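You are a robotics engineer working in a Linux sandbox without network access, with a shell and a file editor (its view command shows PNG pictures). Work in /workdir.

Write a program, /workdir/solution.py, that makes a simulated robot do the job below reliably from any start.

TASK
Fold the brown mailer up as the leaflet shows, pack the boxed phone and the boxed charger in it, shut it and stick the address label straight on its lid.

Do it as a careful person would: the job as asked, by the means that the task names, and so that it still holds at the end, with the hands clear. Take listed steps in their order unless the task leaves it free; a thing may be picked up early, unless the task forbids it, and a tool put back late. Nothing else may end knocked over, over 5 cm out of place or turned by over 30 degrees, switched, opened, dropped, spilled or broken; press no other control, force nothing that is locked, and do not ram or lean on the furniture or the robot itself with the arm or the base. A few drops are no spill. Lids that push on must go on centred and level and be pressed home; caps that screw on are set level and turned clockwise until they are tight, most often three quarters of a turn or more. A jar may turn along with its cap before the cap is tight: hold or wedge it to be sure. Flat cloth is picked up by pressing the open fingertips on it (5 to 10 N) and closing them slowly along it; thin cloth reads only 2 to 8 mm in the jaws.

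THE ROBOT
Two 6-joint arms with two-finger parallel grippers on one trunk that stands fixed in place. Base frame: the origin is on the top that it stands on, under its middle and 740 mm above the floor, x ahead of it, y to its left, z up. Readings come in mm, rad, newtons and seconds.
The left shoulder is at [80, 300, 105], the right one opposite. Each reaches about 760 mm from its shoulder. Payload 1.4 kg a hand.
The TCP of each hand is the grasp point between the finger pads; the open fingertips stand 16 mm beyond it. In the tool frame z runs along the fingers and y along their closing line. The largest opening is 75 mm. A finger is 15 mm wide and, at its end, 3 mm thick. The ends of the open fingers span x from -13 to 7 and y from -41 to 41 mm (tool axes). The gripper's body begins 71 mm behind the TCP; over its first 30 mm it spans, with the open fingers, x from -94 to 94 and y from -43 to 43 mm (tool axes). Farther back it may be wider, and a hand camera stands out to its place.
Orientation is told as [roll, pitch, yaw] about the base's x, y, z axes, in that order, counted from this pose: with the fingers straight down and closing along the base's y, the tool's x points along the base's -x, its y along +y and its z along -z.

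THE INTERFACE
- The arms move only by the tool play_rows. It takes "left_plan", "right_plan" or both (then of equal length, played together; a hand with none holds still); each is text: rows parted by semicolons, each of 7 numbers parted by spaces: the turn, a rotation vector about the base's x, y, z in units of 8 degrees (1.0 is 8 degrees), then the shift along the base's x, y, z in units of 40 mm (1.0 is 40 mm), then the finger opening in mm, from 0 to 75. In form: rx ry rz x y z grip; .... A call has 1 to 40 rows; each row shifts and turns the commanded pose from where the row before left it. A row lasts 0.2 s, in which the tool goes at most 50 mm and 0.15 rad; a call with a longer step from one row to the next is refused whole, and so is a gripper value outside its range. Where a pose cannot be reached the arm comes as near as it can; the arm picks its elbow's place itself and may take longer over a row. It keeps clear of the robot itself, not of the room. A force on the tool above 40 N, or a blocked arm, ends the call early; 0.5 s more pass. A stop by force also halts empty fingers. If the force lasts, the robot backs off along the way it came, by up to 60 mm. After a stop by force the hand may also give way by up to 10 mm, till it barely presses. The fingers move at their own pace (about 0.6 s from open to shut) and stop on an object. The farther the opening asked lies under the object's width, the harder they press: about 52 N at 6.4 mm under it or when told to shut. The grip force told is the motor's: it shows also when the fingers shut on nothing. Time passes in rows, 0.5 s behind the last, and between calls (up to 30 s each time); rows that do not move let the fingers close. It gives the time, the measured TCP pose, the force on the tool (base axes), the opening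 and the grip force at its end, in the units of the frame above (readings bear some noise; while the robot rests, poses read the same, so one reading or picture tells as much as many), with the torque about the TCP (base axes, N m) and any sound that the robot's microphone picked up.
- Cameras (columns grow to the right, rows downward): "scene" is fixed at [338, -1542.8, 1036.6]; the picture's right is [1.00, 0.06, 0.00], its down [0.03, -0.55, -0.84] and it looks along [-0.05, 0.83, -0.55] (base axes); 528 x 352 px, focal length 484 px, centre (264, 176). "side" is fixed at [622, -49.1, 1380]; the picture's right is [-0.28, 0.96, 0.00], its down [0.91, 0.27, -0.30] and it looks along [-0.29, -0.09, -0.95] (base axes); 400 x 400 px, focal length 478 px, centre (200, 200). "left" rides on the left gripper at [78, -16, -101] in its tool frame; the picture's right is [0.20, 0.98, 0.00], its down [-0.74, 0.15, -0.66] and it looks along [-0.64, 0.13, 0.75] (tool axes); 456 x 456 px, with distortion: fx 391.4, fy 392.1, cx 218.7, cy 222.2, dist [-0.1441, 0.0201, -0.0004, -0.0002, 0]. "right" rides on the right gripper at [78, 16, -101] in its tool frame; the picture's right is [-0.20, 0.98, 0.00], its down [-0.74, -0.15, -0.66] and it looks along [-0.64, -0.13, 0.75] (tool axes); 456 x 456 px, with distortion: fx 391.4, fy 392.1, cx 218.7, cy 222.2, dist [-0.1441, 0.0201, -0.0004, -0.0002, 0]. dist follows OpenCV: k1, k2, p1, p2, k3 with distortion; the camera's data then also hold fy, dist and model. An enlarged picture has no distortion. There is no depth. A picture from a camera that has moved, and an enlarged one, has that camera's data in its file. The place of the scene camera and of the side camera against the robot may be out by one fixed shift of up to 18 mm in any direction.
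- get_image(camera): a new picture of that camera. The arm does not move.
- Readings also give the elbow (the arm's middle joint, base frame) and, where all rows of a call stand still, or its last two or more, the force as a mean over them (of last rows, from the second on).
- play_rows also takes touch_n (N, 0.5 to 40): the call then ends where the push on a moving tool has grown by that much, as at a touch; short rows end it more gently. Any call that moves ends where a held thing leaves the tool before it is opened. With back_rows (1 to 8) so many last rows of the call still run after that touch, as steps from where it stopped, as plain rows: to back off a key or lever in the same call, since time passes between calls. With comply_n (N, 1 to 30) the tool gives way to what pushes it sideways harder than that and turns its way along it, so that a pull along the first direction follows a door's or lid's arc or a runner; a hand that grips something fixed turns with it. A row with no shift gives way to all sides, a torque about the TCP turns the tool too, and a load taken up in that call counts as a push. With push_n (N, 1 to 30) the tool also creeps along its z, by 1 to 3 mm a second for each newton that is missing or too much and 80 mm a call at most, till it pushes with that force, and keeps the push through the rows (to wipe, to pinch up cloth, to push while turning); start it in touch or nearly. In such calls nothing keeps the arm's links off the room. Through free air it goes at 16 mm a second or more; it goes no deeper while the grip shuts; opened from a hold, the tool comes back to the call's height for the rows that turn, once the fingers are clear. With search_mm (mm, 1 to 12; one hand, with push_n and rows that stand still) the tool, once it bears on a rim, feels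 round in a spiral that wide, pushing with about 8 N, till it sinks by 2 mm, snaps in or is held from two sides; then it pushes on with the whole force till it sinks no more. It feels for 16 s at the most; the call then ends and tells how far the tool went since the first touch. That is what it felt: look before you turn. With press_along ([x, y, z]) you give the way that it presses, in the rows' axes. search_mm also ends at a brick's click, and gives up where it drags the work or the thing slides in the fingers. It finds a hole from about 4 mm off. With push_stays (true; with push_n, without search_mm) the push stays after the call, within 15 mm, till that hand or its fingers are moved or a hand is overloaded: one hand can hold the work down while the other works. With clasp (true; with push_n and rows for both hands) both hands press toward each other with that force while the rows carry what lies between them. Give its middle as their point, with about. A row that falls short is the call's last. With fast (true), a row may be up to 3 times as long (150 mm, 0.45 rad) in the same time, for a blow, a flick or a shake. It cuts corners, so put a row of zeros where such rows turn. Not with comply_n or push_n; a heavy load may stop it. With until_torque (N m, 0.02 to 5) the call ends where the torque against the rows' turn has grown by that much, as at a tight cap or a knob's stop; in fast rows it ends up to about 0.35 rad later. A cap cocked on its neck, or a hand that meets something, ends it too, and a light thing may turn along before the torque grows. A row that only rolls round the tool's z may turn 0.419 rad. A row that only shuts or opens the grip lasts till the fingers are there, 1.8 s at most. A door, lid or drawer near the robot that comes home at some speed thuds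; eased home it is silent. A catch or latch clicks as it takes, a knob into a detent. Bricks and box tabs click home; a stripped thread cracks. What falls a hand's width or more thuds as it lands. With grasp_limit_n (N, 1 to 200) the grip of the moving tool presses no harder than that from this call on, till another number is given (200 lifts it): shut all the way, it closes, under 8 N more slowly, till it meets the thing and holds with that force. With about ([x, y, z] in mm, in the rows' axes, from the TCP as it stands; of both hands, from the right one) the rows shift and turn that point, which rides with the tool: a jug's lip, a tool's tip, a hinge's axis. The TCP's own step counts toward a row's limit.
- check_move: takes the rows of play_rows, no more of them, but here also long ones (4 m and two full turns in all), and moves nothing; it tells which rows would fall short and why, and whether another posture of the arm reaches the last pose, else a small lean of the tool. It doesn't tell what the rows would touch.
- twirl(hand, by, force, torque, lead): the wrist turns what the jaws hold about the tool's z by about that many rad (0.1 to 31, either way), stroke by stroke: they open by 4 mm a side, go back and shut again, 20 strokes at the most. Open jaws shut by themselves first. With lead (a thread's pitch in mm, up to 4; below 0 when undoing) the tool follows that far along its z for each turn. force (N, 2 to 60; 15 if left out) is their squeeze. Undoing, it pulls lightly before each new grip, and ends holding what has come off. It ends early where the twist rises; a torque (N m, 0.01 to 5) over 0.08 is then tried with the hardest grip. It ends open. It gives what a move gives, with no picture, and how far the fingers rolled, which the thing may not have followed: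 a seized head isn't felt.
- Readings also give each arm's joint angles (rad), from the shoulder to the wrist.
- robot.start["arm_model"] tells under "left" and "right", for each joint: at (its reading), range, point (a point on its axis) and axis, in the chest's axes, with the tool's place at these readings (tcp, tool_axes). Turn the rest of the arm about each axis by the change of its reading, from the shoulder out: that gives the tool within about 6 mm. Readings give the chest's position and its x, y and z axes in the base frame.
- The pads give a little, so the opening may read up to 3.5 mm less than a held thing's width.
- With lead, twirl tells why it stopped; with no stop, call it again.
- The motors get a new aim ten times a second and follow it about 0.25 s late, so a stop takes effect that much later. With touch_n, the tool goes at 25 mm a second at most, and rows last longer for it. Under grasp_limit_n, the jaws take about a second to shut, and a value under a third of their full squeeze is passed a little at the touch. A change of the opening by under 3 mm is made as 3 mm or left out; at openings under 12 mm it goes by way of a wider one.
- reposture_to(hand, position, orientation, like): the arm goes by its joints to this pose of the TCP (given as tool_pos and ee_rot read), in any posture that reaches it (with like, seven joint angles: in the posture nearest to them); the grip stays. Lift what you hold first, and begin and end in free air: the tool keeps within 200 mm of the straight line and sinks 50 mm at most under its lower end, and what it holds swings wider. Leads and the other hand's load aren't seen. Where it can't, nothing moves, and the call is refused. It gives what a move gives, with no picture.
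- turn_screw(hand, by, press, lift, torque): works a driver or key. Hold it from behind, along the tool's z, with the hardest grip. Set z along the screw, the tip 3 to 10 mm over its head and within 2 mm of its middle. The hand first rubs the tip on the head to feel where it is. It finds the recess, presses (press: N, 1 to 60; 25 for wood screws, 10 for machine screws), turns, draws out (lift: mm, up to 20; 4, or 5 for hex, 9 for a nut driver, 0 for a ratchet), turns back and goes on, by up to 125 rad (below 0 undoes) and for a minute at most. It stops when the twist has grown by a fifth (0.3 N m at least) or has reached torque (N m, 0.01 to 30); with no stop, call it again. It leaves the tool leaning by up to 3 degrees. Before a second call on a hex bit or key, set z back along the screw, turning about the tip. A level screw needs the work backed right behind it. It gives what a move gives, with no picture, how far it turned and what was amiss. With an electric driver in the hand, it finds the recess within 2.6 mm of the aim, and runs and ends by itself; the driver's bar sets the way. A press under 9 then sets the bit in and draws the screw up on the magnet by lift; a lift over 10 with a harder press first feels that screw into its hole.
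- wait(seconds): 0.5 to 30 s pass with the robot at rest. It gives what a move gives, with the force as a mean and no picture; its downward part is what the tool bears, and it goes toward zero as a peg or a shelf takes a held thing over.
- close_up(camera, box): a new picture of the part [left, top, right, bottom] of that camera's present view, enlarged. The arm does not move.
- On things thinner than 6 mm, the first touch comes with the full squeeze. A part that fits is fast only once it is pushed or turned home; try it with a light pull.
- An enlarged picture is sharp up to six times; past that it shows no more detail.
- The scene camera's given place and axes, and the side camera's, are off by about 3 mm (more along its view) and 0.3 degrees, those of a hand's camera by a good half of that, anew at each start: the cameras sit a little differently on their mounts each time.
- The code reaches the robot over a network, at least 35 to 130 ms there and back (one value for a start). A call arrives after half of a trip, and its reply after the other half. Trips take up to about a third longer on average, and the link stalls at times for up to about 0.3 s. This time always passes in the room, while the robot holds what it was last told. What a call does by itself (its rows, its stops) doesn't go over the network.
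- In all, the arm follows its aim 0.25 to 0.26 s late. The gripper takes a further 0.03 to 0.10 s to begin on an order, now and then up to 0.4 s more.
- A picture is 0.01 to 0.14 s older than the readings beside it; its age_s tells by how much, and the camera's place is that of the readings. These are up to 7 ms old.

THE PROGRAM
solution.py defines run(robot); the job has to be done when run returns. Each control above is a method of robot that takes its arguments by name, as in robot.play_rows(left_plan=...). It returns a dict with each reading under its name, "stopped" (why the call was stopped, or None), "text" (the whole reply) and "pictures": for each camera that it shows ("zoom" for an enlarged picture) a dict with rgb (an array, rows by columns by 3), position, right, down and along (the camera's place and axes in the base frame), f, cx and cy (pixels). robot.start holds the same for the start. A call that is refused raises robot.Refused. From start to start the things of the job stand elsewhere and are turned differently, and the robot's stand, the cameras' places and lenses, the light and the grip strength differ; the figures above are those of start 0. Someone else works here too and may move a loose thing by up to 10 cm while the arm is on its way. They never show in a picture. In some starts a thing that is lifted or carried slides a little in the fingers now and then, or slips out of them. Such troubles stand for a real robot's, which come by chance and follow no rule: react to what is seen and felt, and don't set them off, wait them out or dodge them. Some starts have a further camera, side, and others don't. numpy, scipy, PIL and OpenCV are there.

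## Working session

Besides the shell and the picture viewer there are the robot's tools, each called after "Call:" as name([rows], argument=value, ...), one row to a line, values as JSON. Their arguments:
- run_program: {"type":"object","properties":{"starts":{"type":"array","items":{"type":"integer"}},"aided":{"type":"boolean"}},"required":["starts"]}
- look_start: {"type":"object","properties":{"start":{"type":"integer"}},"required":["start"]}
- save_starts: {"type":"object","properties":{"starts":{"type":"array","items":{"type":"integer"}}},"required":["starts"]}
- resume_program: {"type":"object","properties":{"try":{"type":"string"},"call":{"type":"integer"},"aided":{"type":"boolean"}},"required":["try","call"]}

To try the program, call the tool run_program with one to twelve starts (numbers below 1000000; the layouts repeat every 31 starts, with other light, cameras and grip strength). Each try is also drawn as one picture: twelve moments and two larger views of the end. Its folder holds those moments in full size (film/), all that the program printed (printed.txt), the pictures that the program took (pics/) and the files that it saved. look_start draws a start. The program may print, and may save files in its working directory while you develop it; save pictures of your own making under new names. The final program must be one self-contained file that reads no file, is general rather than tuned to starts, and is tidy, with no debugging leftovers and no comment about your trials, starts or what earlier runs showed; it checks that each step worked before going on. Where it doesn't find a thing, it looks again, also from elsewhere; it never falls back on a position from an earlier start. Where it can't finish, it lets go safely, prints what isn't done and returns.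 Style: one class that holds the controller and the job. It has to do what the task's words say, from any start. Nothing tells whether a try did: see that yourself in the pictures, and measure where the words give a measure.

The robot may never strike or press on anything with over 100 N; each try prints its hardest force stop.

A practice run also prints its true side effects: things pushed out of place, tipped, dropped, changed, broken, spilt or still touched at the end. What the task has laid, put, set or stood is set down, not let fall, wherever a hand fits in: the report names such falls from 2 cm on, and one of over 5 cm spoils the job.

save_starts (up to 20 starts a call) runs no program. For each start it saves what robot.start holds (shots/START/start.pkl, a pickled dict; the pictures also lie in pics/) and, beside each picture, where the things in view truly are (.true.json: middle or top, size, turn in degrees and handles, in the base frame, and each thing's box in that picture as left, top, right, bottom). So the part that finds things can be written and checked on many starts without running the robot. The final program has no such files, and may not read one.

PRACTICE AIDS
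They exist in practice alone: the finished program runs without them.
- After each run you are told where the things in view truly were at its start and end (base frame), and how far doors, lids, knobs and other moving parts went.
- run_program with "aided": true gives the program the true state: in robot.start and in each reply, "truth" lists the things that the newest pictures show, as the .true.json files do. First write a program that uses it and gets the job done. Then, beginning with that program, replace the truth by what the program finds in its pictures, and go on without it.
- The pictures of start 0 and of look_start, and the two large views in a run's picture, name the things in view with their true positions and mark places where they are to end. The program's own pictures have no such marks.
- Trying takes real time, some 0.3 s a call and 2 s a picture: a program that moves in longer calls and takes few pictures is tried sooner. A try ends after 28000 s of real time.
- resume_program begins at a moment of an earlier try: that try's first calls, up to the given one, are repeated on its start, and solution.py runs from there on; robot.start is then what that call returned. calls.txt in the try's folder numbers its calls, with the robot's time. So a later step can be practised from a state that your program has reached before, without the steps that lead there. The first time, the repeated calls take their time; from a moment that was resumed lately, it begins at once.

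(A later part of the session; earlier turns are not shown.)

Call:
run_program(starts=[241,242,243,244,245,246,247,222,231,232,233,234], aided=true)

```text
start 241: the program ran to its end; ended at 1348 s after 601 calls; force stops 0; side effects: none; picture: runs/109_start241/film.png
truly, at the start (base frame, mm): brown mailer middle [281.0, -220.0, 2.0], turned 115.0 degrees; boxed phone middle [295.0, -641.0, 9.0], turned 75.0 degrees; brown mailer inside top [277.0, -221.0, 3.0], turned 115.0 degrees; boxed charger middle [185.0, -605.0, 10.0], turned 65.0 degrees; address label middle [243.0, 87.0, 75.0], turned 80.0 degrees; brown mailer left front ear middle [426.0, -300.0, 2.0], turned to -0.0 degrees (shut 90.0, open 0.0); brown mailer left outer wall middle [341.0, -346.0, 2.0], turned to 0.0 degrees (shut 90.0, open 0.0); brown mailer left wall top middle [356.0, -378.0, 2.0], turned to 0.0 degrees (shut 90.0, open 0.0); brown mailer left inner wall middle [370.0, -409.0, 2.0], turned to 0.0 degrees (shut 90.0, open 0.0); brown mailer front wall middle [369.0, -178.0, 2.0], turned to 0.0 degrees (shut 90.0, open 0.0); brown mailer left back ear middle [251.0, -383.0, 2.0], turned to 0.0 degrees (shut 90.0, open 0.0); brown mailer back wall middle [192.0, -262.0, 2.0], turned to -0.0 degrees (shut 90.0, open 0.0); brown mailer right front ear middle [311.0, -56.0, 2.0], turned to -0.0 degrees (shut 90.0, open 0.0); brown mailer left lid wing middle [155.0, -412.0, 2.0], turned to 0.0 degrees (shut 90.0, open 0.0); label feeder middle [206.0, 93.0, 38.0], turned 80.0 degrees; brown mailer right outer wall middle [221.0, -93.0, 2.0], turned to 0.0 degrees (shut 90.0, open 0.0)
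truly, at the end (base frame, mm): brown mailer middle [339.0, -141.0, 2.0], turned 46.0 degrees; boxed phone middle [337.0, -148.0, 12.0], turned -134.0 degrees; brown mailer inside top [336.0, -138.0, 3.0], turned 46.0 degrees; boxed charger middle [336.0, -148.0, 31.0], turned -134.0 degrees; address label middle [351.0, -126.0, 64.0], turned 45.0 degrees; brown mailer left wall top middle [265.0, -216.0, 65.0], turned to 81.3 degrees (shut 90.0, open 0.0); brown mailer lid middle [338.0, -140.0, 62.0], turned to 91.0 degrees (shut 90.0, open 0.0); label feeder middle [206.0, 93.0, 38.0], turned 80.0 degrees; brown mailer front wall middle [387.0, -187.0, 33.0], turned to 89.3 degrees (shut 90.0, open 0.0); brown mailer tuck flap middle [385.0, -185.0, 32.0], turned to 88.6 degrees (shut 90.0, open 0.0); brown mailer left front ear middle [292.0, -242.0, 32.0], turned to 89.6 degrees (shut 90.0, open 0.0); brown mailer left lid wing middle [274.0, -208.0, 39.0], turned to 99.1 degrees (shut 90.0, open 0.0); brown mailer left inner wall middle [268.0, -213.0, 35.0], turned to 98.0 degrees (shut 90.0, open 0.0); brown mailer left outer wall middle [263.0, -219.0, 33.0], turned to 89.6 degrees (shut 90.0, open 0.0); brown mailer left back ear middle [240.0, -191.0, 31.0], turned to 89.6 degrees (shut 90.0, open 0.0); brown mailer right wall top middle [412.0, -65.0, 65.0], turned to 82.0 degrees (shut 90.0, open 0.0)
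truly, parts that move: brown mailer left front ear turns from 90 (shut) to 0 (open) degrees: -0 at the start, -68.8 to 150.4 on the way, 89.6 at the end; brown mailer left outer wall turns from 90 (shut) to 0 (open) degrees: 0 at the start, -0.2 to 90.4 on the way, 89.6 at the end; brown mailer left wall top turns from 90 (shut) to 0 (open) degrees: 0 at the start, 0 to 98.8 on the way, 81.3 at the end; brown mailer left inner wall turns from 90 (shut) to 0 (open) degrees: 0 at the start, 0 to 111.7 on the way, 98 at the end; brown mailer front wall turns from 90 (shut) to 0 (open) degrees: 0 at the start, 0 to 158 on the way, 89.3 at the end; brown mailer left back ear turns from 90 (shut) to 0 (open) degrees: 0 at the start, -75.8 to 143.5 on the way, 89.6 at the end; brown mailer back wall turns from 90 (shut) to 0 (open) degrees: -0 at the start, -0.1 to 160.6 on the way, 91.1 at the end; brown mailer right front ear turns from 90 (shut) to 0 (open) degrees: -0 at the start, -68.8 to 170.3 on the way, 89.7 at the end

start 242: the program ran to its end; ended at 1255 s after 572 calls; force stops 1, the hardest at 40 N; side effects: none; picture: runs/109_start242/film.png
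truly, at the start (base frame, mm): brown mailer middle [265.0, -232.0, 2.0], turned 72.0 degrees; boxed phone middle [246.0, -620.0, 9.0], turned -70.0 degrees; brown mailer inside top [261.0, -231.0, 3.0], turned 72.0 degrees; boxed charger middle [135.0, -629.0, 10.0], turned -9.0 degrees; address label middle [161.0, 124.0, 75.0], turned 107.0 degrees; brown mailer front wall middle [358.0, -262.0, 2.0], turned to 0.0 degrees (shut 90.0, open 0.0); brown mailer left front ear middle [316.0, -390.0, 2.0], turned to -0.0 degrees (shut 90.0, open 0.0); brown mailer right front ear middle [398.0, -133.0, 2.0], turned to -0.0 degrees (shut 90.0, open 0.0); brown mailer left outer wall middle [222.0, -365.0, 2.0], turned to 0.0 degrees (shut 90.0, open 0.0); brown mailer left wall top middle [211.0, -398.0, 2.0], turned to 0.0 degrees (shut 90.0, open 0.0); brown mailer right outer wall middle [308.0, -99.0, 2.0], turned to 0.0 degrees (shut 90.0, open 0.0); brown mailer left inner wall middle [201.0, -431.0, 2.0], turned to 0.0 degrees (shut 90.0, open 0.0); brown mailer right wall top middle [318.0, -65.0, 2.0], turned to 0.0 degrees (shut 90.0, open 0.0); brown mailer back wall middle [171.0, -202.0, 2.0], turned to -0.0 degrees (shut 90.0, open 0.0); brown mailer left back ear middle [131.0, -331.0, 2.0], turned to 0.0 degrees (shut 90.0, open 0.0); brown mailer right inner wall middle [329.0, -33.0, 2.0], turned to 0.0 degrees (shut 90.0, open 0.0)
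truly, at the end (base frame, mm): brown mailer middle [324.0, -41.0, 2.0], turned 116.0 degrees; boxed phone middle [324.0, -35.0, 12.0], turned -64.0 degrees; brown mailer inside top [320.0, -43.0, 3.0], turned 116.0 degrees; boxed charger middle [324.0, -35.0, 31.0], turned -64.0 degrees; address label middle [314.0, -24.0, 64.0], turned 112.0 degrees; brown mailer right front ear middle [311.0, 69.0, 32.0], turned to 89.6 degrees (shut 90.0, open 0.0); brown mailer right wall top middle [278.0, 53.0, 65.0], turned to 83.5 degrees (shut 90.0, open 0.0); brown mailer right outer wall middle [276.0, 56.0, 33.0], turned to 89.6 degrees (shut 90.0, open 0.0); brown mailer right inner wall middle [280.0, 50.0, 34.0], turned to 95.8 degrees (shut 90.0, open 0.0); brown mailer left wall top middle [369.0, -136.0, 65.0], turned to 81.2 degrees (shut 90.0, open 0.0); brown mailer right lid wing middle [283.0, 44.0, 39.0], turned to 95.3 degrees (shut 90.0, open 0.0); brown mailer left back ear middle [337.0, -152.0, 31.0], turned to 89.6 degrees (shut 90.0, open 0.0); brown mailer left outer wall middle [371.0, -139.0, 33.0], turned to 89.6 degrees (shut 90.0, open 0.0); brown mailer right back ear middle [246.0, 38.0, 31.0], turned to 89.6 degrees (shut 90.0, open 0.0); brown mailer left inner wall middle [368.0, -133.0, 35.0], turned to 98.1 degrees (shut 90.0, open 0.0); brown mailer left lid wing middle [365.0, -126.0, 39.0], turned to 98.0 degrees (shut 90.0, open 0.0)
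truly, parts that move: brown mailer front wall turns from 90 (shut) to 0 (open) degrees: 0 at the start, 0 to 161 on the way, 89.4 at the end; brown mailer left front ear turns from 90 (shut) to 0 (open) degrees: -0 at the start, -76.9 to 167.7 on the way, 89.6 at the end; brown mailer right front ear turns from 90 (shut) to 0 (open) degrees: -0 at the start, -76.9 to 160.1 on the way, 89.6 at the end; brown mailer left outer wall turns from 90 (shut) to 0 (open) degrees: 0 at the start, 0 to 90.5 on the way, 89.6 at the end; brown mailer left wall top turns from 90 (shut) to 0 (open) degrees: 0 at the start, -0.1 to 100.1 on the way, 81.2 at the end; brown mailer right outer wall turns from 90 (shut) to 0 (open) degrees: 0 at the start, -0.5 to 90.5 on the way, 89.6 at the end; brown mailer left inner wall turns from 90 (shut) to 0 (open) degrees: 0 at the start, 0 to 112.9 on the way, 98.1 at the end; brown mailer right wall top turns from 90 (shut) to 0 (open) degrees: 0 at the start, 0 to 100.2 on the way, 83.5 at the end

start 243: the program ran to its end; ended at 1235 s after 587 calls; force stops 0; side effects: none; picture: runs/109_start243/film.png
truly, at the start (base frame, mm): brown mailer middle [310.0, -238.0, 2.0], turned 81.0 degrees; boxed phone middle [282.0, -614.0, 9.0], turned -145.0 degrees; brown mailer inside top [306.0, -237.0, 3.0], turned 81.0 degrees; boxed charger middle [129.0, -553.0, 10.0], turned 99.0 degrees; address label middle [233.0, 138.0, 75.0], turned 124.0 degrees; brown mailer front wall middle [406.0, -254.0, 2.0], turned to 0.0 degrees (shut 90.0, open 0.0); brown mailer left front ear middle [383.0, -387.0, 2.0], turned to -0.0 degrees (shut 90.0, open 0.0); brown mailer left outer wall middle [287.0, -376.0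, 2.0], turned to 0.0 degrees (shut 90.0, open 0.0); brown mailer left wall top middle [281.0, -410.0, 2.0], turned to 0.0 degrees (shut 90.0, open 0.0); brown mailer right front ear middle [427.0, -121.0, 2.0], turned to 0.0 degrees (shut 90.0, open 0.0); brown mailer left inner wall middle [276.0, -444.0, 2.0], turned to 0.0 degrees (shut 90.0, open 0.0); brown mailer back wall middle [213.0, -222.0, 2.0], turned to -0.0 degrees (shut 90.0, open 0.0); brown mailer right outer wall middle [333.0, -100.0, 2.0], turned to 0.0 degrees (shut 90.0, open 0.0); brown mailer left back ear middle [192.0, -355.0, 2.0], turned to 0.0 degrees (shut 90.0, open 0.0); brown mailer right wall top middle [338.0, -65.0, 2.0], turned to 0.0 degrees (shut 90.0, open 0.0); label feeder middle [202.0, 117.0, 38.0], turned 124.0 degrees
truly, at the end (base frame, mm): brown mailer middle [333.0, -90.0, 2.0], turned 56.0 degrees; boxed phone middle [337.0, -97.0, 12.0], turned -124.0 degrees; brown mailer inside top [329.0, -88.0, 3.0], turned 56.0 degrees; boxed charger middle [335.0, -97.0, 31.0], turned -124.0 degrees; address label middle [344.0, -76.0, 64.0], turned 54.0 degrees; brown mailer left front ear middle [305.0, -198.0, 32.0], turned to 89.6 degrees (shut 90.0, open 0.0); brown mailer left wall top middle [274.0, -177.0, 65.0], turned to 83.0 degrees (shut 90.0, open 0.0); brown mailer left outer wall middle [272.0, -180.0, 33.0], turned to 89.6 degrees (shut 90.0, open 0.0); brown mailer left lid wing middle [280.0, -169.0, 39.0], turned to 95.3 degrees (shut 90.0, open 0.0); brown mailer left inner wall middle [276.0, -174.0, 34.0], turned to 96.3 degrees (shut 90.0, open 0.0); brown mailer front wall middle [388.0, -127.0, 33.0], turned to 89.3 degrees (shut 90.0, open 0.0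); brown mailer tuck flap middle [386.0, -125.0, 32.0], turned to 88.6 degrees (shut 90.0, open 0.0); label feeder middle [202.0, 117.0, 38.0], turned 124.0 degrees; brown mailer left back ear middle [244.0, -157.0, 31.0], turned to 89.6 degrees (shut 90.0, open 0.0); brown mailer lid middle [332.0, -90.0, 62.0], turned to 91.0 degrees (shut 90.0, open 0.0); brown mailer right back ear middle [361.0, 18.0, 31.0], turned to 89.6 degrees (shut 90.0, open 0.0)
truly, parts that move: brown mailer front wall turns from 90 (shut) to 0 (open) degrees: 0 at the start, 0 to 160.9 on the way, 89.3 at the end; brown mailer left front ear turns from 90 (shut) to 0 (open) degrees: -0 at the start, -77 to 158 on the way, 89.6 at the end; brown mailer left outer wall turns from 90 (shut) to 0 (open) degrees: 0 at the start, 0 to 90.4 on the way, 89.6 at the end; brown mailer left wall top turns from 90 (shut) to 0 (open) degrees: 0 at the start, -0.1 to 99.7 on the way, 83 at the end; brown mailer right front ear turns from 90 (shut) to 0 (open) degrees: 0 at the start, -77 to 160.2 on the way, 89.6 at the end; brown mailer left inner wall turns from 90 (shut) to 0 (open) degrees: 0 at the start, -0.1 to 110.9 on the way, 96.3 at the end; brown mailer back wall turns from 90 (shut) to 0 (open) degrees: -0 at the start, -0 to 159.7 on the way, 91 at the end; brown mailer right outer wall turns from 90 (shut) to 0 (open) degrees: 0 at the start, 0 to 90.4 on the way, 89.6 at the end

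start 244: the program ran to its end; ended at 1026 s after 552 calls; force stops 10, the hardest at 43 N; side effects: none; picture: runs/109_start244/film.png
truly, at the start (base frame, mm): brown mailer middle [271.0, -250.0, 2.0], turned 60.0 degrees; boxed phone middle [275.0, -595.0, 9.0], turned 94.0 degrees; brown mailer inside top [268.0, -248.0, 3.0], turned 60.0 degrees; boxed charger middle [164.0, -541.0, 10.0], turned 96.0 degrees; address label middle [354.0, 88.0, 75.0], turned 89.0 degrees; brown mailer front wall middle [357.0, -298.0, 2.0], turned to 0.0 degrees (shut 90.0, open 0.0); brown mailer right front ear middle [422.0, -180.0, 2.0], turned to -0.0 degrees (shut 90.0, open 0.0); brown mailer left front ear middle [289.0, -415.0, 2.0], turned to -0.0 degrees (shut 90.0, open 0.0); brown mailer right outer wall middle [340.0, -128.0, 2.0], turned to 0.0 degrees (shut 90.0, open 0.0); brown mailer right wall top middle [358.0, -97.0, 2.0], turned to 0.0 degrees (shut 90.0, open 0.0); label feeder middle [316.0, 89.0, 38.0], turned 89.0 degrees; brown mailer left outer wall middle [202.0, -371.0, 2.0], turned to 0.0 degrees (shut 90.0, open 0.0); brown mailer right inner wall middle [374.0, -67.0, 2.0], turned to 0.0 degrees (shut 90.0, open 0.0); brown mailer back wall middle [186.0, -201.0, 2.0], turned to -0.0 degrees (shut 90.0, open 0.0); brown mailer left wall top middle [185.0, -402.0, 2.0], turned to 0.0 degrees (shut 90.0, open 0.0); brown mailer right back ear middle [254.0, -85.0, 2.0], turned to 0.0 degrees (shut 90.0, open 0.0)
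truly, at the end (base frame, mm): brown mailer middle [316.0, -195.0, 2.0], turned -121.0 degrees; boxed phone middle [275.0, -595.0, 9.0], turned 94.0 degrees; brown mailer inside top [319.0, -197.0, 3.0], turned -121.0 degrees; boxed charger middle [164.0, -541.0, 10.0], turned 96.0 degrees; address label middle [354.0, 88.0, 75.0], turned 89.0 degrees; label feeder middle [316.0, 89.0, 38.0], turned 89.0 degrees; brown mailer right lid wing middle [345.0, -353.0, 120.0], turned to 0.1 degrees (shut 90.0, open 0.0); brown mailer right back ear middle [326.0, -350.0, 31.0], turned to -40.8 degrees (shut 90.0, open 0.0); brown mailer right inner wall middle [209.0, -375.0, 2.0], turned to -0.0 degrees (shut 90.0, open 0.0); brown mailer right wall top middle [226.0, -346.0, 2.0], turned to 0.0 degrees (shut 90.0, open 0.0); brown mailer right outer wall middle [244.0, -316.0, 2.0], turned to 0.1 degrees (shut 90.0, open 0.0); brown mailer tuck flap middle [450.0, -275.0, 196.0], turned to -0.9 degrees (shut 90.0, open 0.0); brown mailer left inner wall middle [391.0, -68.0, 79.0], turned to 17.1 degrees (shut 90.0, open 0.0); brown mailer left wall top middle [396.0, -61.0, 46.0], turned to 48.5 degrees (shut 90.0, open 0.0); brown mailer lid middle [406.0, -249.0, 119.0], turned to -30.6 degrees (shut 90.0, open 0.0); brown mailer right front ear middle [176.0, -259.0, 32.0], turned to -44.3 degrees (shut 90.0, open 0.0)
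truly, parts that move: brown mailer front wall turns from 90 (shut) to 0 (open) degrees: 0 at the start, 0 to 161.9 on the way, 89.6 at the end; brown mailer right front ear turns from 90 (shut) to 0 (open) degrees: -0 at the start, -78.9 to -0 on the way, -44.3 at the end; brown mailer left front ear turns from 90 (shut) to 0 (open) degrees: -0 at the start, -78.9 to 155.8 on the way, 92.8 at the end; brown mailer right outer wall turns from 90 (shut) to 0 (open) degrees: 0 at the start, 0 to 0.9 on the way, 0.1 at the end; brown mailer right wall top turns from 90 (shut) to 0 (open) degrees: 0 at the start, -0.1 to 0 on the way, 0 at the end; brown mailer left outer wall turns from 90 (shut) to 0 (open) degrees: 0 at the start, 0 to 90.5 on the way, 52.7 at the end; brown mailer right inner wall turns from 90 (shut) to 0 (open) degrees: 0 at the start, -0.1 to 0 on the way, -0 at the end; brown mailer back wall turns from 90 (shut) to 0 (open) degrees: -0 at the start, -0 to 159.6 on the way, 87.5 at the end

start 245: the program ran to its end; ended at 1429 s after 628 calls; force stops 1, the hardest at 40 N; side effects: none; picture: runs/109_start245/film.png
truly, at the start (base frame, mm): brown mailer middle [249.0, -290.0, 2.0], turned 87.0 degrees; boxed phone middle [315.0, -657.0, 9.0], turned -119.0 degrees; brown mailer inside top [245.0, -290.0, 3.0], turned 87.0 degrees; boxed charger middle [142.0, -611.0, 10.0], turned -59.0 degrees; address label middle [332.0, 119.0, 75.0], turned 114.0 degrees; brown mailer front wall middle [346.0, -296.0, 2.0], turned to 0.0 degrees (shut 90.0, open 0.0); brown mailer right front ear middle [353.0, -161.0, 2.0], turned to -0.0 degrees (shut 90.0, open 0.0); brown mailer left front ear middle [337.0, -431.0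, 2.0], turned to -0.0 degrees (shut 90.0, open 0.0); brown mailer right outer wall middle [257.0, -151.0, 2.0], turned to 0.0 degrees (shut 90.0, open 0.0); label feeder middle [297.0, 103.0, 38.0], turned 114.0 degrees; brown mailer left outer wall middle [241.0, -430.0, 2.0], turned to 0.0 degrees (shut 90.0, open 0.0); brown mailer right wall top middle [259.0, -116.0, 2.0], turned to 0.0 degrees (shut 90.0, open 0.0); brown mailer left wall top middle [239.0, -465.0, 2.0], turned to 0.0 degrees (shut 90.0, open 0.0); brown mailer back wall middle [151.0, -285.0, 2.0], turned to -0.0 degrees (shut 90.0, open 0.0); brown mailer right inner wall middle [261.0, -81.0, 2.0], turned to 0.0 degrees (shut 90.0, open 0.0); brown mailer left inner wall middle [237.0, -499.0, 2.0], turned to 0.0 degrees (shut 90.0, open 0.0)
truly, at the end (base frame, mm): brown mailer middle [307.0, -116.0, 2.0], turned 65.0 degrees; boxed phone middle [309.0, -119.0, 12.0], turned -115.0 degrees; brown mailer inside top [303.0, -114.0, 3.0], turned 65.0 degrees; boxed charger middle [306.0, -120.0, 31.0], turned 65.0 degrees; address label middle [313.0, -93.0, 64.0], turned 66.0 degrees; label feeder middle [298.0, 103.0, 38.0], turned 114.0 degrees; brown mailer right wall top middle [351.0, -20.0, 65.0], turned to 82.2 degrees (shut 90.0, open 0.0); brown mailer right back ear middle [318.0, -5.0, 31.0], turned to 89.6 degrees (shut 90.0, open 0.0); brown mailer right outer wall middle [352.0, -17.0, 33.0], turned to 89.6 degrees (shut 90.0, open 0.0); brown mailer right inner wall middle [349.0, -24.0, 34.0], turned to 97.1 degrees (shut 90.0, open 0.0); brown mailer right lid wing middle [346.0, -30.0, 39.0], turned to 96.5 degrees (shut 90.0, open 0.0); brown mailer right front ear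 middle [384.0, -36.0, 32.0], turned to 89.6 degrees (shut 90.0, open 0.0); brown mailer left wall top middle [263.0, -211.0, 65.0], turned to 81.8 degrees (shut 90.0, open 0.0); brown mailer left front ear middle [296.0, -226.0, 32.0], turned to 89.6 degrees (shut 90.0, open 0.0); brown mailer back wall middle [247.0, -88.0, 33.0], turned to 90.7 degrees (shut 90.0, open 0.0); brown mailer lid middle [306.0, -115.0, 62.0], turned to 91.4 degrees (shut 90.0, open 0.0)
truly, parts that move: brown mailer front wall turns from 90 (shut) to 0 (open) degrees: 0 at the start, 0 to 147.7 on the way, 89.4 at the end; brown mailer right front ear turns from 90 (shut) to 0 (open) degrees: -0 at the start, -28.5 to 166.7 on the way, 89.6 at the end; brown mailer left front ear turns from 90 (shut) to 0 (open) degrees: -0 at the start, -28.5 to 147.1 on the way, 89.6 at the end; brown mailer right outer wall turns from 90 (shut) to 0 (open) degrees: 0 at the start, -0.1 to 90.5 on the way, 89.6 at the end; brown mailer left outer wall turns from 90 (shut) to 0 (open) degrees: 0 at the start, 0 to 90.4 on the way, 89.6 at the end; brown mailer right wall top turns from 90 (shut) to 0 (open) degrees: 0 at the start, 0 to 99.8 on the way, 82.2 at the end; brown mailer left wall top turns from 90 (shut) to 0 (open) degrees: 0 at the start, -0.2 to 100.4 on the way, 81.8 at the end; brown mailer back wall turns from 90 (shut) to 0 (open) degrees: -0 at the start, -0 to 160.5 on the way, 90.7 at the end

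start 246: the program ran to its end; ended at 1402 s after 622 calls; force stops 0; side effects: none; picture: runs/109_start246/film.png
truly, at the start (base frame, mm): brown mailer middle [273.0, -234.0, 2.0], turned 113.0 degrees; boxed phone middle [320.0, -620.0, 9.0], turned -139.0 degrees; brown mailer inside top [270.0, -235.0, 3.0], turned 113.0 degrees; boxed charger middle [151.0, -635.0, 10.0], turned 126.0 degrees; address label middle [297.0, 105.0, 75.0], turned 69.0 degrees; brown mailer left front ear middle [414.0, -321.0, 2.0], turned to -0.0 degrees (shut 90.0, open 0.0); brown mailer left outer wall middle [327.0, -363.0, 2.0], turned to 0.0 degrees (shut 90.0, open 0.0); brown mailer front wall middle [364.0, -196.0, 2.0], turned to 0.0 degrees (shut 90.0, open 0.0); brown mailer left wall top middle [340.0, -395.0, 2.0], turned to 0.0 degrees (shut 90.0, open 0.0); brown mailer left inner wall middle [354.0, -427.0, 2.0], turned to 0.0 degrees (shut 90.0, open 0.0); brown mailer left back ear middle [236.0, -395.0, 2.0], turned to 0.0 degrees (shut 90.0, open 0.0); label feeder middle [262.0, 118.0, 38.0], turned 69.0 degrees; brown mailer back wall middle [183.0, -271.0, 2.0], turned to -0.0 degrees (shut 90.0, open 0.0); brown mailer right front ear middle [311.0, -72.0, 2.0], turned to -0.0 degrees (shut 90.0, open 0.0); brown mailer right outer wall middle [219.0, -104.0, 2.0], turned to 0.0 degrees (shut 90.0, open 0.0); brown mailer left lid wing middle [139.0, -420.0, 2.0], turned to 0.0 degrees (shut 90.0, open 0.0)
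truly, at the end (base frame, mm): brown mailer middle [305.0, -143.0, 2.0], turned 50.0 degrees; boxed phone middle [307.0, -147.0, 12.0], turned -131.0 degrees; brown mailer inside top [302.0, -140.0, 3.0], turned 50.0 degrees; boxed charger middle [305.0, -149.0, 31.0], turned -130.0 degrees; address label middle [315.0, -129.0, 64.0], turned 48.0 degrees; label feeder middle [262.0, 118.0, 38.0], turned 69.0 degrees; brown mailer left front ear middle [265.0, -247.0, 32.0], turned to 89.6 degrees (shut 90.0, open 0.0); brown mailer left wall top middle [237.0, -223.0, 65.0], turned to 82.6 degrees (shut 90.0, open 0.0); brown mailer left outer wall middle [234.0, -225.0, 33.0], turned to 89.6 degrees (shut 90.0, open 0.0); brown mailer left inner wall middle [239.0, -220.0, 34.0], turned to 96.7 degrees (shut 90.0, open 0.0); brown mailer right back ear middle [345.0, -39.0, 31.0], turned to 89.6 degrees (shut 90.0, open 0.0); brown mailer right wall top middle [373.0, -62.0, 65.0], turned to 83.2 degrees (shut 90.0, open 0.0); brown mailer left lid wing middle [244.0, -215.0, 39.0], turned to 96.4 degrees (shut 90.0, open 0.0); brown mailer right outer wall middle [375.0, -60.0, 33.0], turned to 89.6 degrees (shut 90.0, open 0.0); brown mailer right inner wall middle [370.0, -65.0, 34.0], turned to 96.1 degrees (shut 90.0, open 0.0); brown mailer right lid wing middle [366.0, -71.0, 39.0], turned to 95.8 degrees (shut 90.0, open 0.0)
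truly, parts that move: brown mailer left front ear turns from 90 (shut) to 0 (open) degrees: -0 at the start, -76.6 to 150.5 on the way, 89.6 at the end; brown mailer left outer wall turns from 90 (shut) to 0 (open) degrees: 0 at the start, -0.1 to 90.5 on the way, 89.6 at the end; brown mailer front wall turns from 90 (shut) to 0 (open) degrees: 0 at the start, 0 to 160.7 on the way, 89.2 at the end; brown mailer left wall top turns from 90 (shut) to 0 (open) degrees: 0 at the start, -0.1 to 100.2 on the way, 82.6 at the end; brown mailer left inner wall turns from 90 (shut) to 0 (open) degrees: 0 at the start, -0.1 to 113.1 on the way, 96.7 at the end; brown mailer left back ear turns from 90 (shut) to 0 (open) degrees: 0 at the start, -74.7 to 143.3 on the way, 89.6 at the end; brown mailer back wall turns from 90 (shut) to 0 (open) degrees: -0 at the start, -0.1 to 160 on the way, 91.1 at the end; brown mailer right front ear turns from 90 (shut) to 0 (open) degrees: -0 at the start, -76.6 to 163.5 on the way, 89.6 at the end

start 247: the program ran to its end; ended at 1225 s after 535 calls; force stops 0; side effects: none; picture: runs/109_start247/film.png
truly, at the start (base frame, mm): brown mailer middle [229.0, -73.0, 2.0], turned 59.0 degrees; boxed phone middle [319.0, -525.0, 9.0], turned -109.0 degrees; brown mailer inside top [226.0, -71.0, 3.0], turned 59.0 degrees; boxed charger middle [168.0, -498.0, 10.0], turned 142.0 degrees; address label middle [251.0, 267.0, 75.0], turned 99.0 degrees; brown mailer left front ear middle [243.0, -238.0, 2.0], turned to -0.0 degrees (shut 90.0, open 0.0); label feeder middle [213.0, 261.0, 38.0], turned 99.0 degrees; brown mailer front wall middle [313.0, -123.0, 2.0], turned to 0.0 degrees (shut 90.0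, open 0.0); brown mailer right inner wall middle [336.0, 107.0, 2.0], turned to 0.0 degrees (shut 90.0, open 0.0); brown mailer right wall top middle [319.0, 77.0, 2.0], turned to 0.0 degrees (shut 90.0, open 0.0); brown mailer left outer wall middle [157.0, -193.0, 2.0], turned to -0.0 degrees (shut 90.0, open 0.0); brown mailer right outer wall middle [301.0, 47.0, 2.0], turned to -0.0 degrees (shut 90.0, open 0.0); brown mailer left wall top middle [140.0, -223.0, 2.0], turned to 0.0 degrees (shut 90.0, open 0.0); brown mailer right back ear middle [215.0, 92.0, 2.0], turned to 0.0 degrees (shut 90.0, open 0.0); brown mailer left inner wall middle [122.0, -253.0, 2.0], turned to 0.0 degrees (shut 90.0, open 0.0); brown mailer right front ear middle [381.0, -7.0, 2.0], turned to -0.0 degrees (shut 90.0, open 0.0)
truly, at the end (base frame, mm): brown mailer middle [327.0, -25.0, 2.0], turned 120.0 degrees; boxed phone middle [330.0, -20.0, 12.0], turned 120.0 degrees; brown mailer inside top [324.0, -27.0, 3.0], turned 120.0 degrees; boxed charger middle [329.0, -19.0, 31.0], turned 121.0 degrees; address label middle [316.0, -8.0, 64.0], turned 118.0 degrees; brown mailer left wall top middle [381.0, -116.0, 65.0], turned to 81.6 degrees (shut 90.0, open 0.0); brown mailer left back ear middle [350.0, -134.0, 31.0], turned to 89.6 degrees (shut 90.0, open 0.0); brown mailer left outer wall middle [382.0, -119.0, 33.0], turned to 89.6 degrees (shut 90.0, open 0.0); brown mailer left inner wall middle [379.0, -113.0, 34.0], turned to 97.7 degrees (shut 90.0, open 0.0); brown mailer left lid wing middle [375.0, -107.0, 39.0], turned to 96.1 degrees (shut 90.0, open 0.0); brown mailer left front ear middle [412.0, -97.0, 32.0], turned to 89.7 degrees (shut 90.0, open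 0.0); brown mailer lid middle [327.0, -25.0, 62.0], turned to 91.1 degrees (shut 90.0, open 0.0); label feeder middle [214.0, 262.0, 38.0], turned 100.0 degrees; brown mailer back wall middle [271.0, -59.0, 33.0], turned to 90.9 degrees (shut 90.0, open 0.0); brown mailer right wall top middle [274.0, 66.0, 65.0], turned to 83.6 degrees (shut 90.0, open 0.0); brown mailer right front ear middle [306.0, 84.0, 32.0], turned to 89.6 degrees (shut 90.0, open 0.0)
truly, parts that move: brown mailer left front ear turns from 90 (shut) to 0 (open) degrees: -0 at the start, -77.8 to 168.5 on the way, 89.7 at the end; brown mailer front wall turns from 90 (shut) to 0 (open) degrees: 0 at the start, 0 to 161.1 on the way, 89.5 at the end; brown mailer right inner wall turns from 90 (shut) to 0 (open) degrees: 0 at the start, 0 to 111.1 on the way, 95.7 at the end; brown mailer right wall top turns from 90 (shut) to 0 (open) degrees: 0 at the start, 0 to 100 on the way, 83.6 at the end; brown mailer left outer wall turns from 90 (shut) to 0 (open) degrees: -0 at the start, -0 to 90.5 on the way, 89.6 at the end; brown mailer right outer wall turns from 90 (shut) to 0 (open) degrees: -0 at the start, -0.1 to 90.5 on the way, 89.6 at the end; brown mailer left wall top turns from 90 (shut) to 0 (open) degrees: 0 at the start, -0.1 to 99.7 on the way, 81.6 at the end; brown mailer right back ear turns from 90 (shut) to 0 (open) degrees: 0 at the start, -71.5 to 147.8 on the way, 89.6 at the end

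start 222: the program ran to its end; ended at 1271 s after 571 calls; force stops 0; side effects: none; picture: runs/109_start222/film.png
truly, at the start (base frame, mm): brown mailer middle [312.0, -187.0, 2.0], turned 82.0 degrees; boxed phone middle [280.0, -626.0, 9.0], turned 62.0 degrees; brown mailer inside top [308.0, -186.0, 3.0], turned 82.0 degrees; boxed charger middle [134.0, -594.0, 10.0], turned 91.0 degrees; address label middle [258.0, 169.0, 75.0], turned 84.0 degrees; brown mailer left front ear middle [389.0, -334.0, 2.0], turned to 0.0 degrees (shut 90.0, open 0.0); brown mailer front wall middle [409.0, -201.0, 2.0], turned to 0.0 degrees (shut 90.0, open 0.0); brown mailer left outer wall middle [293.0, -326.0, 2.0], turned to 0.0 degrees (shut 90.0, open 0.0); brown mailer left wall top middle [288.0, -360.0, 2.0], turned to 0.0 degrees (shut 90.0, open 0.0); brown mailer left inner wall middle [283.0, -394.0, 2.0], turned to 0.0 degrees (shut 90.0, open 0.0); brown mailer left back ear middle [198.0, -307.0, 2.0], turned to 0.0 degrees (shut 90.0, open 0.0); label feeder middle [220.0, 173.0, 38.0], turned 84.0 degrees; brown mailer back wall middle [215.0, -173.0, 2.0], turned to -0.0 degrees (shut 90.0, open 0.0); brown mailer right front ear middle [427.0, -67.0, 2.0], turned to 0.0 degrees (shut 90.0, open 0.0); brown mailer right outer wall middle [332.0, -48.0, 2.0], turned to 0.0 degrees (shut 90.0, open 0.0); brown mailer right inner wall middle [341.0, 20.0, 2.0], turned to 0.0 degrees (shut 90.0, open 0.0)
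truly, at the end (base frame, mm): brown mailer middle [336.0, -80.0, 2.0], turned 56.0 degrees; boxed phone middle [338.0, -81.0, 12.0], turned -123.0 degrees; brown mailer inside top [332.0, -78.0, 3.0], turned 56.0 degrees; address label middle [344.0, -64.0, 64.0], turned 55.0 degrees; label feeder middle [220.0, 173.0, 38.0], turned 84.0 degrees; brown mailer left wall top middle [277.0, -168.0, 65.0], turned to 81.1 degrees (shut 90.0, open 0.0); brown mailer right back ear middle [364.0, 27.0, 31.0], turned to 89.6 degrees (shut 90.0, open 0.0); brown mailer right wall top middle [394.0, 7.0, 65.0], turned to 82.4 degrees (shut 90.0, open 0.0); brown mailer left front ear middle [308.0, -188.0, 32.0], turned to 89.6 degrees (shut 90.0, open 0.0); brown mailer right outer wall middle [396.0, 10.0, 33.0], turned to 89.6 degrees (shut 90.0, open 0.0); brown mailer right inner wall middle [392.0, 4.0, 34.0], turned to 96.9 degrees (shut 90.0, open 0.0); brown mailer left lid wing middle [284.0, -159.0, 39.0], turned to 97.6 degrees (shut 90.0, open 0.0); brown mailer right lid wing middle [388.0, -2.0, 39.0], turned to 96.5 degrees (shut 90.0, open 0.0); brown mailer left inner wall middle [280.0, -165.0, 35.0], turned to 98.2 degrees (shut 90.0, open 0.0); brown mailer left outer wall middle [276.0, -171.0, 33.0], turned to 89.6 degrees (shut 90.0, open 0.0); brown mailer lid middle [335.0, -80.0, 62.0], turned to 91.2 degrees (shut 90.0, open 0.0)
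truly, parts that move: brown mailer left front ear turns from 90 (shut) to 0 (open) degrees: 0 at the start, -77.9 to 166.8 on the way, 89.6 at the end; brown mailer front wall turns from 90 (shut) to 0 (open) degrees: 0 at the start, 0 to 161.3 on the way, 89.5 at the end; brown mailer left outer wall turns from 90 (shut) to 0 (open) degrees: 0 at the start, 0 to 90.4 on the way, 89.6 at the end; brown mailer left wall top turns from 90 (shut) to 0 (open) degrees: 0 at the start, -0.1 to 100.2 on the way, 81.1 at the end; brown mailer left inner wall turns from 90 (shut) to 0 (open) degrees: 0 at the start, -0.1 to 110.8 on the way, 98.2 at the end; brown mailer left back ear turns from 90 (shut) to 0 (open) degrees: 0 at the start, -73.7 to 149.6 on the way, 89.6 at the end; brown mailer back wall turns from 90 (shut) to 0 (open) degrees: -0 at the start, -0.1 to 159.7 on the way, 90.9 at the end; brown mailer right front ear turns from 90 (shut) to 0 (open) degrees: 0 at the start, -77.9 to 153.1 on the way, 89.6 at the end

start 231: the program ran to its end; ended at 1290 s after 559 calls; force stops 0; side effects: none; picture: runs/109_start231/film.png
truly, at the start (base frame, mm): brown mailer middle [238.0, -233.0, 2.0], turned 96.0 degrees; boxed phone middle [268.0, -674.0, 9.0], turned 109.0 degrees; brown mailer inside top [234.0, -234.0, 3.0], turned 96.0 degrees; boxed charger middle [148.0, -605.0, 10.0], turned -168.0 degrees; address label middle [211.0, 172.0, 75.0], turned 86.0 degrees; brown mailer left front ear middle [349.0, -357.0, 2.0], turned to -0.0 degrees (shut 90.0, open 0.0); brown mailer front wall middle [336.0, -223.0, 2.0], turned to 0.0 degrees (shut 90.0, open 0.0); brown mailer left outer wall middle [253.0, -373.0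, 2.0], turned to 0.0 degrees (shut 90.0, open 0.0); brown mailer left wall top middle [257.0, -407.0, 2.0], turned to 0.0 degrees (shut 90.0, open 0.0); brown mailer left inner wall middle [260.0, -441.0, 2.0], turned to 0.0 degrees (shut 90.0, open 0.0); brown mailer right front ear middle [320.0, -89.0, 2.0], turned to -0.0 degrees (shut 90.0, open 0.0); label feeder middle [173.0, 174.0, 38.0], turned 86.0 degrees; brown mailer left back ear middle [156.0, -378.0, 2.0], turned to 0.0 degrees (shut 90.0, open 0.0); brown mailer back wall middle [141.0, -244.0, 2.0], turned to -0.0 degrees (shut 90.0, open 0.0); brown mailer right outer wall middle [224.0, -94.0, 2.0], turned to 0.0 degrees (shut 90.0, open 0.0); brown mailer right wall top middle [220.0, -59.0, 2.0], turned to 0.0 degrees (shut 90.0, open 0.0)
truly, at the end (base frame, mm): brown mailer middle [328.0, 24.0, 2.0], turned 53.0 degrees; boxed phone middle [328.0, 19.0, 12.0], turned -126.0 degrees; brown mailer inside top [325.0, 26.0, 3.0], turned 53.0 degrees; boxed charger middle [331.0, 21.0, 31.0], turned -127.0 degrees; address label middle [340.0, 41.0, 64.0], turned 47.0 degrees; brown mailer right wall top middle [392.0, 108.0, 65.0], turned to 82.4 degrees (shut 90.0, open 0.0); brown mailer right back ear middle [363.0, 129.0, 31.0], turned to 89.6 degrees (shut 90.0, open 0.0); brown mailer right outer wall middle [394.0, 110.0, 33.0], turned to 89.6 degrees (shut 90.0, open 0.0); brown mailer right inner wall middle [389.0, 105.0, 34.0], turned to 96.9 degrees (shut 90.0, open 0.0); brown mailer right lid wing middle [385.0, 99.0, 39.0], turned to 97.2 degrees (shut 90.0, open 0.0); brown mailer right front ear middle [421.0, 86.0, 32.0], turned to 89.6 degrees (shut 90.0, open 0.0); brown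 mailer back wall middle [276.0, 63.0, 33.0], turned to 90.6 degrees (shut 90.0, open 0.0); brown mailer lid middle [328.0, 24.0, 62.0], turned to 91.5 degrees (shut 90.0, open 0.0); label feeder middle [173.0, 174.0, 38.0], turned 86.0 degrees; brown mailer tuck flap middle [379.0, -15.0, 32.0], turned to 88.1 degrees (shut 90.0, open 0.0); brown mailer front wall middle [382.0, -16.0, 33.0], turned to 89.8 degrees (shut 90.0, open 0.0)
truly, parts that move: brown mailer left front ear turns from 90 (shut) to 0 (open) degrees: -0 at the start, -73.4 to 157 on the way, 89.6 at the end; brown mailer front wall turns from 90 (shut) to 0 (open) degrees: 0 at the start, 0 to 159.5 on the way, 89.8 at the end; brown mailer left outer wall turns from 90 (shut) to 0 (open) degrees: 0 at the start, -0.1 to 90.5 on the way, 89.6 at the end; brown mailer left wall top turns from 90 (shut) to 0 (open) degrees: 0 at the start, 0 to 100 on the way, 81.9 at the end; brown mailer left inner wall turns from 90 (shut) to 0 (open) degrees: 0 at the start, 0 to 111.3 on the way, 97.4 at the end; brown mailer right front ear turns from 90 (shut) to 0 (open) degrees: -0 at the start, -73.4 to 161.2 on the way, 89.6 at the end; brown mailer left back ear turns from 90 (shut) to 0 (open) degrees: 0 at the start, -73.1 to 147.1 on the way, 89.6 at the end; brown mailer back wall turns from 90 (shut) to 0 (open) degrees: -0 at the start, -0.1 to 160.5 on the way, 90.6 at the end

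start 232: the program ran to its end; ended at 1328 s after 577 calls; force stops 0; side effects: none; picture: runs/109_start232/film.png
truly, at the start (base frame, mm): brown mailer middle [223.0, -184.0, 2.0], turned 80.0 degrees; boxed phone middle [272.0, -572.0, 9.0], turned 122.0 degrees; brown mailer inside top [219.0, -183.0, 3.0], turned 80.0 degrees; boxed charger middle [114.0, -630.0, 10.0], turned 125.0 degrees; address label middle [252.0, 181.0, 75.0], turned 99.0 degrees; brown mailer left front ear middle [295.0, -333.0, 2.0], turned to -0.0 degrees (shut 90.0, open 0.0); brown mailer front wall middle [320.0, -201.0, 2.0], turned to 0.0 degrees (shut 90.0, open 0.0); label feeder middle [215.0, 175.0, 38.0], turned 99.0 degrees; brown mailer left outer wall middle [198.0, -321.0, 2.0], turned to 0.0 degrees (shut 90.0, open 0.0); brown mailer left wall top middle [192.0, -356.0, 2.0], turned to 0.0 degrees (shut 90.0, open 0.0); brown mailer left inner wall middle [186.0, -389.0, 2.0], turned to 0.0 degrees (shut 90.0, open 0.0); brown mailer right front ear middle [343.0, -68.0, 2.0], turned to -0.0 degrees (shut 90.0, open 0.0); brown mailer right outer wall middle [248.0, -46.0, 2.0], turned to 0.0 degrees (shut 90.0, open 0.0); brown mailer left back ear middle [104.0, -299.0, 2.0], turned to 0.0 degrees (shut 90.0, open 0.0); brown mailer back wall middle [127.0, -166.0, 2.0], turned to -0.0 degrees (shut 90.0, open 0.0); brown mailer right inner wall middle [261.0, 22.0, 2.0], turned to 0.0 degrees (shut 90.0, open 0.0)
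truly, at the end (base frame, mm): brown mailer middle [288.0, -181.0, 2.0], turned 55.0 degrees; boxed phone middle [295.0, -182.0, 12.0], turned 55.0 degrees; brown mailer inside top [285.0, -179.0, 3.0], turned 55.0 degrees; boxed charger middle [295.0, -180.0, 31.0], turned 55.0 degrees; address label middle [299.0, -164.0, 64.0], turned 53.0 degrees; label feeder middle [215.0, 175.0, 38.0], turned 99.0 degrees; brown mailer left front ear middle [259.0, -288.0, 32.0], turned to 89.6 degrees (shut 90.0, open 0.0); brown mailer left wall top middle [228.0, -267.0, 65.0], turned to 82.6 degrees (shut 90.0, open 0.0); brown mailer left outer wall middle [226.0, -270.0, 33.0], turned to 89.6 degrees (shut 90.0, open 0.0); brown mailer left inner wall middle [230.0, -264.0, 34.0], turned to 96.7 degrees (shut 90.0, open 0.0); brown mailer left lid wing middle [235.0, -257.0, 39.0], turned to 98.8 degrees (shut 90.0, open 0.0); brown mailer left back ear middle [199.0, -246.0, 31.0], turned to 89.6 degrees (shut 90.0, open 0.0); brown mailer right back ear middle [319.0, -74.0, 31.0], turned to 89.6 degrees (shut 90.0, open 0.0); brown mailer right wall top middle [349.0, -95.0, 65.0], turned to 83.7 degrees (shut 90.0, open 0.0); brown mailer front wall middle [343.0, -219.0, 33.0], turned to 89.4 degrees (shut 90.0, open 0.0); brown mailer tuck flap middle [341.0, -217.0, 32.0], turned to 88.1 degrees (shut 90.0, open 0.0)
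truly, parts that move: brown mailer left front ear turns from 90 (shut) to 0 (open) degrees: -0 at the start, -77.7 to 165.1 on the way, 89.6 at the end; brown mailer front wall turns from 90 (shut) to 0 (open) degrees: 0 at the start, 0 to 161.2 on the way, 89.4 at the end; brown mailer left outer wall turns from 90 (shut) to 0 (open) degrees: 0 at the start, 0 to 90.5 on the way, 89.6 at the end; brown mailer left wall top turns from 90 (shut) to 0 (open) degrees: 0 at the start, -0.1 to 100.3 on the way, 82.6 at the end; brown mailer left inner wall turns from 90 (shut) to 0 (open) degrees: 0 at the start, -0.1 to 104.4 on the way, 96.7 at the end; brown mailer right front ear turns from 90 (shut) to 0 (open) degrees: -0 at the start, -77.7 to 159.3 on the way, 89.6 at the end; brown mailer right outer wall turns from 90 (shut) to 0 (open) degrees: 0 at the start, -0.2 to 90.5 on the way, 89.6 at the end; brown mailer left back ear turns from 90 (shut) to 0 (open) degrees: 0 at the start, -73.7 to 149.2 on the way, 89.6 at the end

start 233: the program ran to its end; ended at 1620 s after 702 calls; force stops 0; side effects: none; picture: runs/109_start233/film.png
truly, at the start (base frame, mm): brown mailer middle [305.0, -149.0, 2.0], turned 94.0 degrees; boxed phone middle [281.0, -654.0, 9.0], turned 83.0 degrees; brown mailer inside top [301.0, -149.0, 3.0], turned 94.0 degrees; boxed charger middle [167.0, -546.0, 10.0], turned 27.0 degrees; address label middle [355.0, 155.0, 75.0], turned 71.0 degrees; brown mailer left front ear middle [411.0, -277.0, 2.0], turned to 0.0 degrees (shut 90.0, open 0.0); brown mailer left outer wall middle [314.0, -289.0, 2.0], turned to 0.0 degrees (shut 90.0, open 0.0); brown mailer left wall top middle [317.0,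 -323.0, 2.0], turned to 0.0 degrees (shut 90.0, open 0.0); brown mailer left inner wall middle [319.0, -358.0, 2.0], turned to 0.0 degrees (shut 90.0, open 0.0); label feeder middle [319.0, 167.0, 38.0], turned 71.0 degrees; brown mailer front wall middle [403.0, -142.0, 2.0], turned to 0.0 degrees (shut 90.0, open 0.0); brown mailer left back ear middle [218.0, -290.0, 2.0], turned to 0.0 degrees (shut 90.0, open 0.0); brown mailer back wall middle [207.0, -156.0, 2.0], turned to -0.0 degrees (shut 90.0, open 0.0); brown mailer right inner wall middle [291.0, 60.0, 2.0], turned to -0.0 degrees (shut 90.0, open 0.0); brown mailer left lid wing middle [118.0, -282.0, 2.0], turned to 0.0 degrees (shut 90.0, open 0.0); brown mailer right wall top middle [293.0, 26.0, 2.0], turned to -0.0 degrees (shut 90.0, open 0.0)
truly, at the end (base frame, mm): brown mailer middle [327.0, -114.0, 2.0], turned 45.0 degrees; boxed phone middle [328.0, -118.0, 12.0], turned -135.0 degrees; brown mailer inside top [324.0, -111.0, 3.0], turned 45.0 degrees; boxed charger middle [323.0, -121.0, 31.0], turned -134.0 degrees; address label middle [355.0, 155.0, 75.0], turned 71.0 degrees; label feeder middle [319.0, 167.0, 38.0], turned 71.0 degrees; brown mailer left front ear middle [278.0, -214.0, 32.0], turned to 89.6 degrees (shut 90.0, open 0.0); brown mailer left wall top middle [252.0, -188.0, 65.0], turned to 81.1 degrees (shut 90.0, open 0.0); brown mailer left outer wall middle [250.0, -190.0, 33.0], turned to 89.6 degrees (shut 90.0, open 0.0); brown mailer left inner wall middle [255.0, -185.0, 35.0], turned to 98.2 degrees (shut 90.0, open 0.0); brown mailer left lid wing middle [261.0, -179.0, 39.0], turned to 101.4 degrees (shut 90.0, open 0.0); brown mailer right wall top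 middle [402.0, -40.0, 65.0], turned to 82.4 degrees (shut 90.0, open 0.0); brown mailer right back ear middle [377.0, -14.0, 31.0], turned to 89.6 degrees (shut 90.0, open 0.0); brown mailer front wall middle [374.0, -162.0, 33.0], turned to 89.5 degrees (shut 90.0, open 0.0); brown mailer tuck flap middle [372.0, -159.0, 32.0], turned to 88.3 degrees (shut 90.0, open 0.0); brown mailer left back ear middle [227.0, -162.0, 31.0], turned to 89.6 degrees (shut 90.0, open 0.0)
truly, parts that move: brown mailer left front ear turns from 90 (shut) to 0 (open) degrees: 0 at the start, -60.1 to 148.9 on the way, 89.6 at the end; brown mailer left outer wall turns from 90 (shut) to 0 (open) degrees: 0 at the start, -0.1 to 90.4 on the way, 89.6 at the end; brown mailer left wall top turns from 90 (shut) to 0 (open) degrees: 0 at the start, 0 to 96.9 on the way, 81.1 at the end; brown mailer left inner wall turns from 90 (shut) to 0 (open) degrees: 0 at the start, 0 to 111.3 on the way, 98.2 at the end; brown mailer front wall turns from 90 (shut) to 0 (open) degrees: 0 at the start, 0 to 155.4 on the way, 89.5 at the end; brown mailer left back ear turns from 90 (shut) to 0 (open) degrees: 0 at the start, -78.1 to 147.4 on the way, 89.6 at the end; brown mailer back wall turns from 90 (shut) to 0 (open) degrees: -0 at the start, -0.1 to 161 on the way, 90.7 at the end; brown mailer right inner wall turns from 90 (shut) to 0 (open) degrees: -0 at the start, -0.1 to 110.5 on the way, 96.9 at the end

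start 234: the program ran to its end; ended at 1595 s after 647 calls; force stops 0; side effects: none; picture: runs/109_start234/film.png
truly, at the start (base frame, mm): brown mailer middle [282.0, -210.0, 2.0], turned 107.0 degrees; boxed phone middle [276.0, -653.0, 9.0], turned 87.0 degrees; brown mailer inside top [278.0, -211.0, 3.0], turned 107.0 degrees; boxed charger middle [161.0, -545.0, 10.0], turned 152.0 degrees; address label middle [251.0, 169.0, 75.0], turned 90.0 degrees; brown mailer left front ear middle [413.0, -312.0, 2.0], turned to -0.0 degrees (shut 90.0, open 0.0); brown mailer left outer wall middle [322.0, -344.0, 2.0], turned to 0.0 degrees (shut 90.0, open 0.0); brown mailer left wall top middle [332.0, -378.0, 2.0], turned to 0.0 degrees (shut 90.0, open 0.0); brown mailer front wall middle [376.0, -182.0, 2.0], turned to 0.0 degrees (shut 90.0, open 0.0); brown mailer left inner wall middle [342.0, -410.0, 2.0], turned to 0.0 degrees (shut 90.0, open 0.0); brown mailer left back ear middle [228.0, -367.0, 2.0], turned to 0.0 degrees (shut 90.0, open 0.0); label feeder middle [213.0, 169.0, 38.0], turned 90.0 degrees; brown mailer back wall middle [188.0, -238.0, 2.0], turned to -0.0 degrees (shut 90.0, open 0.0); brown mailer right front ear middle [336.0, -53.0, 2.0], turned to -0.0 degrees (shut 90.0, open 0.0); brown mailer right outer wall middle [242.0, -76.0, 2.0], turned to 0.0 degrees (shut 90.0, open 0.0); brown mailer left lid wing middle [129.0, -382.0, 2.0], turned to 0.0 degrees (shut 90.0, open 0.0)
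truly, at the end (base frame, mm): brown mailer middle [331.0, -39.0, 2.0], turned 116.0 degrees; boxed phone middle [335.0, -33.0, 12.0], turned 117.0 degrees; brown mailer inside top [328.0, -40.0, 3.0], turned 116.0 degrees; boxed charger middle [331.0, -27.0, 31.0], turned 116.0 degrees; address label middle [321.0, -18.0, 64.0], turned 116.0 degrees; brown mailer right wall top middle [285.0, 56.0, 65.0], turned to 82.0 degrees (shut 90.0, open 0.0); brown mailer right lid wing middle [290.0, 45.0, 39.0], turned to 99.2 degrees (shut 90.0, open 0.0); brown mailer lid middle [331.0, -39.0, 62.0], turned to 91.2 degrees (shut 90.0, open 0.0); brown mailer right back ear middle [253.0, 40.0, 31.0], turned to 89.6 degrees (shut 90.0, open 0.0); brown mailer right inner wall middle [287.0, 52.0, 34.0], turned to 97.2 degrees (shut 90.0, open 0.0); brown mailer right outer wall middle [283.0, 59.0, 33.0], turned to 89.6 degrees (shut 90.0, open 0.0); brown mailer back wall middle [272.0, -68.0, 33.0], turned to 90.9 degrees (shut 90.0, open 0.0); brown mailer right front ear middle [318.0, 72.0, 32.0], turned to 89.6 degrees (shut 90.0, open 0.0); brown mailer tuck flap middle [389.0, -11.0, 32.0], turned to 88.4 degrees (shut 90.0, open 0.0); brown mailer front wall middle [391.0, -9.0, 33.0], turned to 89.5 degrees (shut 90.0, open 0.0); label feeder middle [213.0, 169.0, 38.0], turned 90.0 degrees
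truly, parts that move: brown mailer left front ear turns from 90 (shut) to 0 (open) degrees: -0 at the start, -78.3 to 168.8 on the way, 89.8 at the end; brown mailer left outer wall turns from 90 (shut) to 0 (open) degrees: 0 at the start, -0.2 to 90.5 on the way, 89.6 at the end; brown mailer left wall top turns from 90 (shut) to 0 (open) degrees: 0 at the start, -0.1 to 100.1 on the way, 80.7 at the end; brown mailer front wall turns from 90 (shut) to 0 (open) degrees: 0 at the start, 0 to 161.3 on the way, 89.5 at the end; brown mailer left inner wall turns from 90 (shut) to 0 (open) degrees: 0 at the start, -0.1 to 111 on the way, 98.6 at the end; brown mailer left back ear turns from 90 (shut) to 0 (open) degrees: 0 at the start, -73.8 to 153 on the way, 89.6 at the end; brown mailer back wall turns from 90 (shut) to 0 (open) degrees: -0 at the start, -0 to 159.7 on the way, 90.9 at the end; brown mailer right front ear turns from 90 (shut) to 0 (open) degrees: -0 at the start, -78.3 to 151 on the way, 89.6 at the end
```

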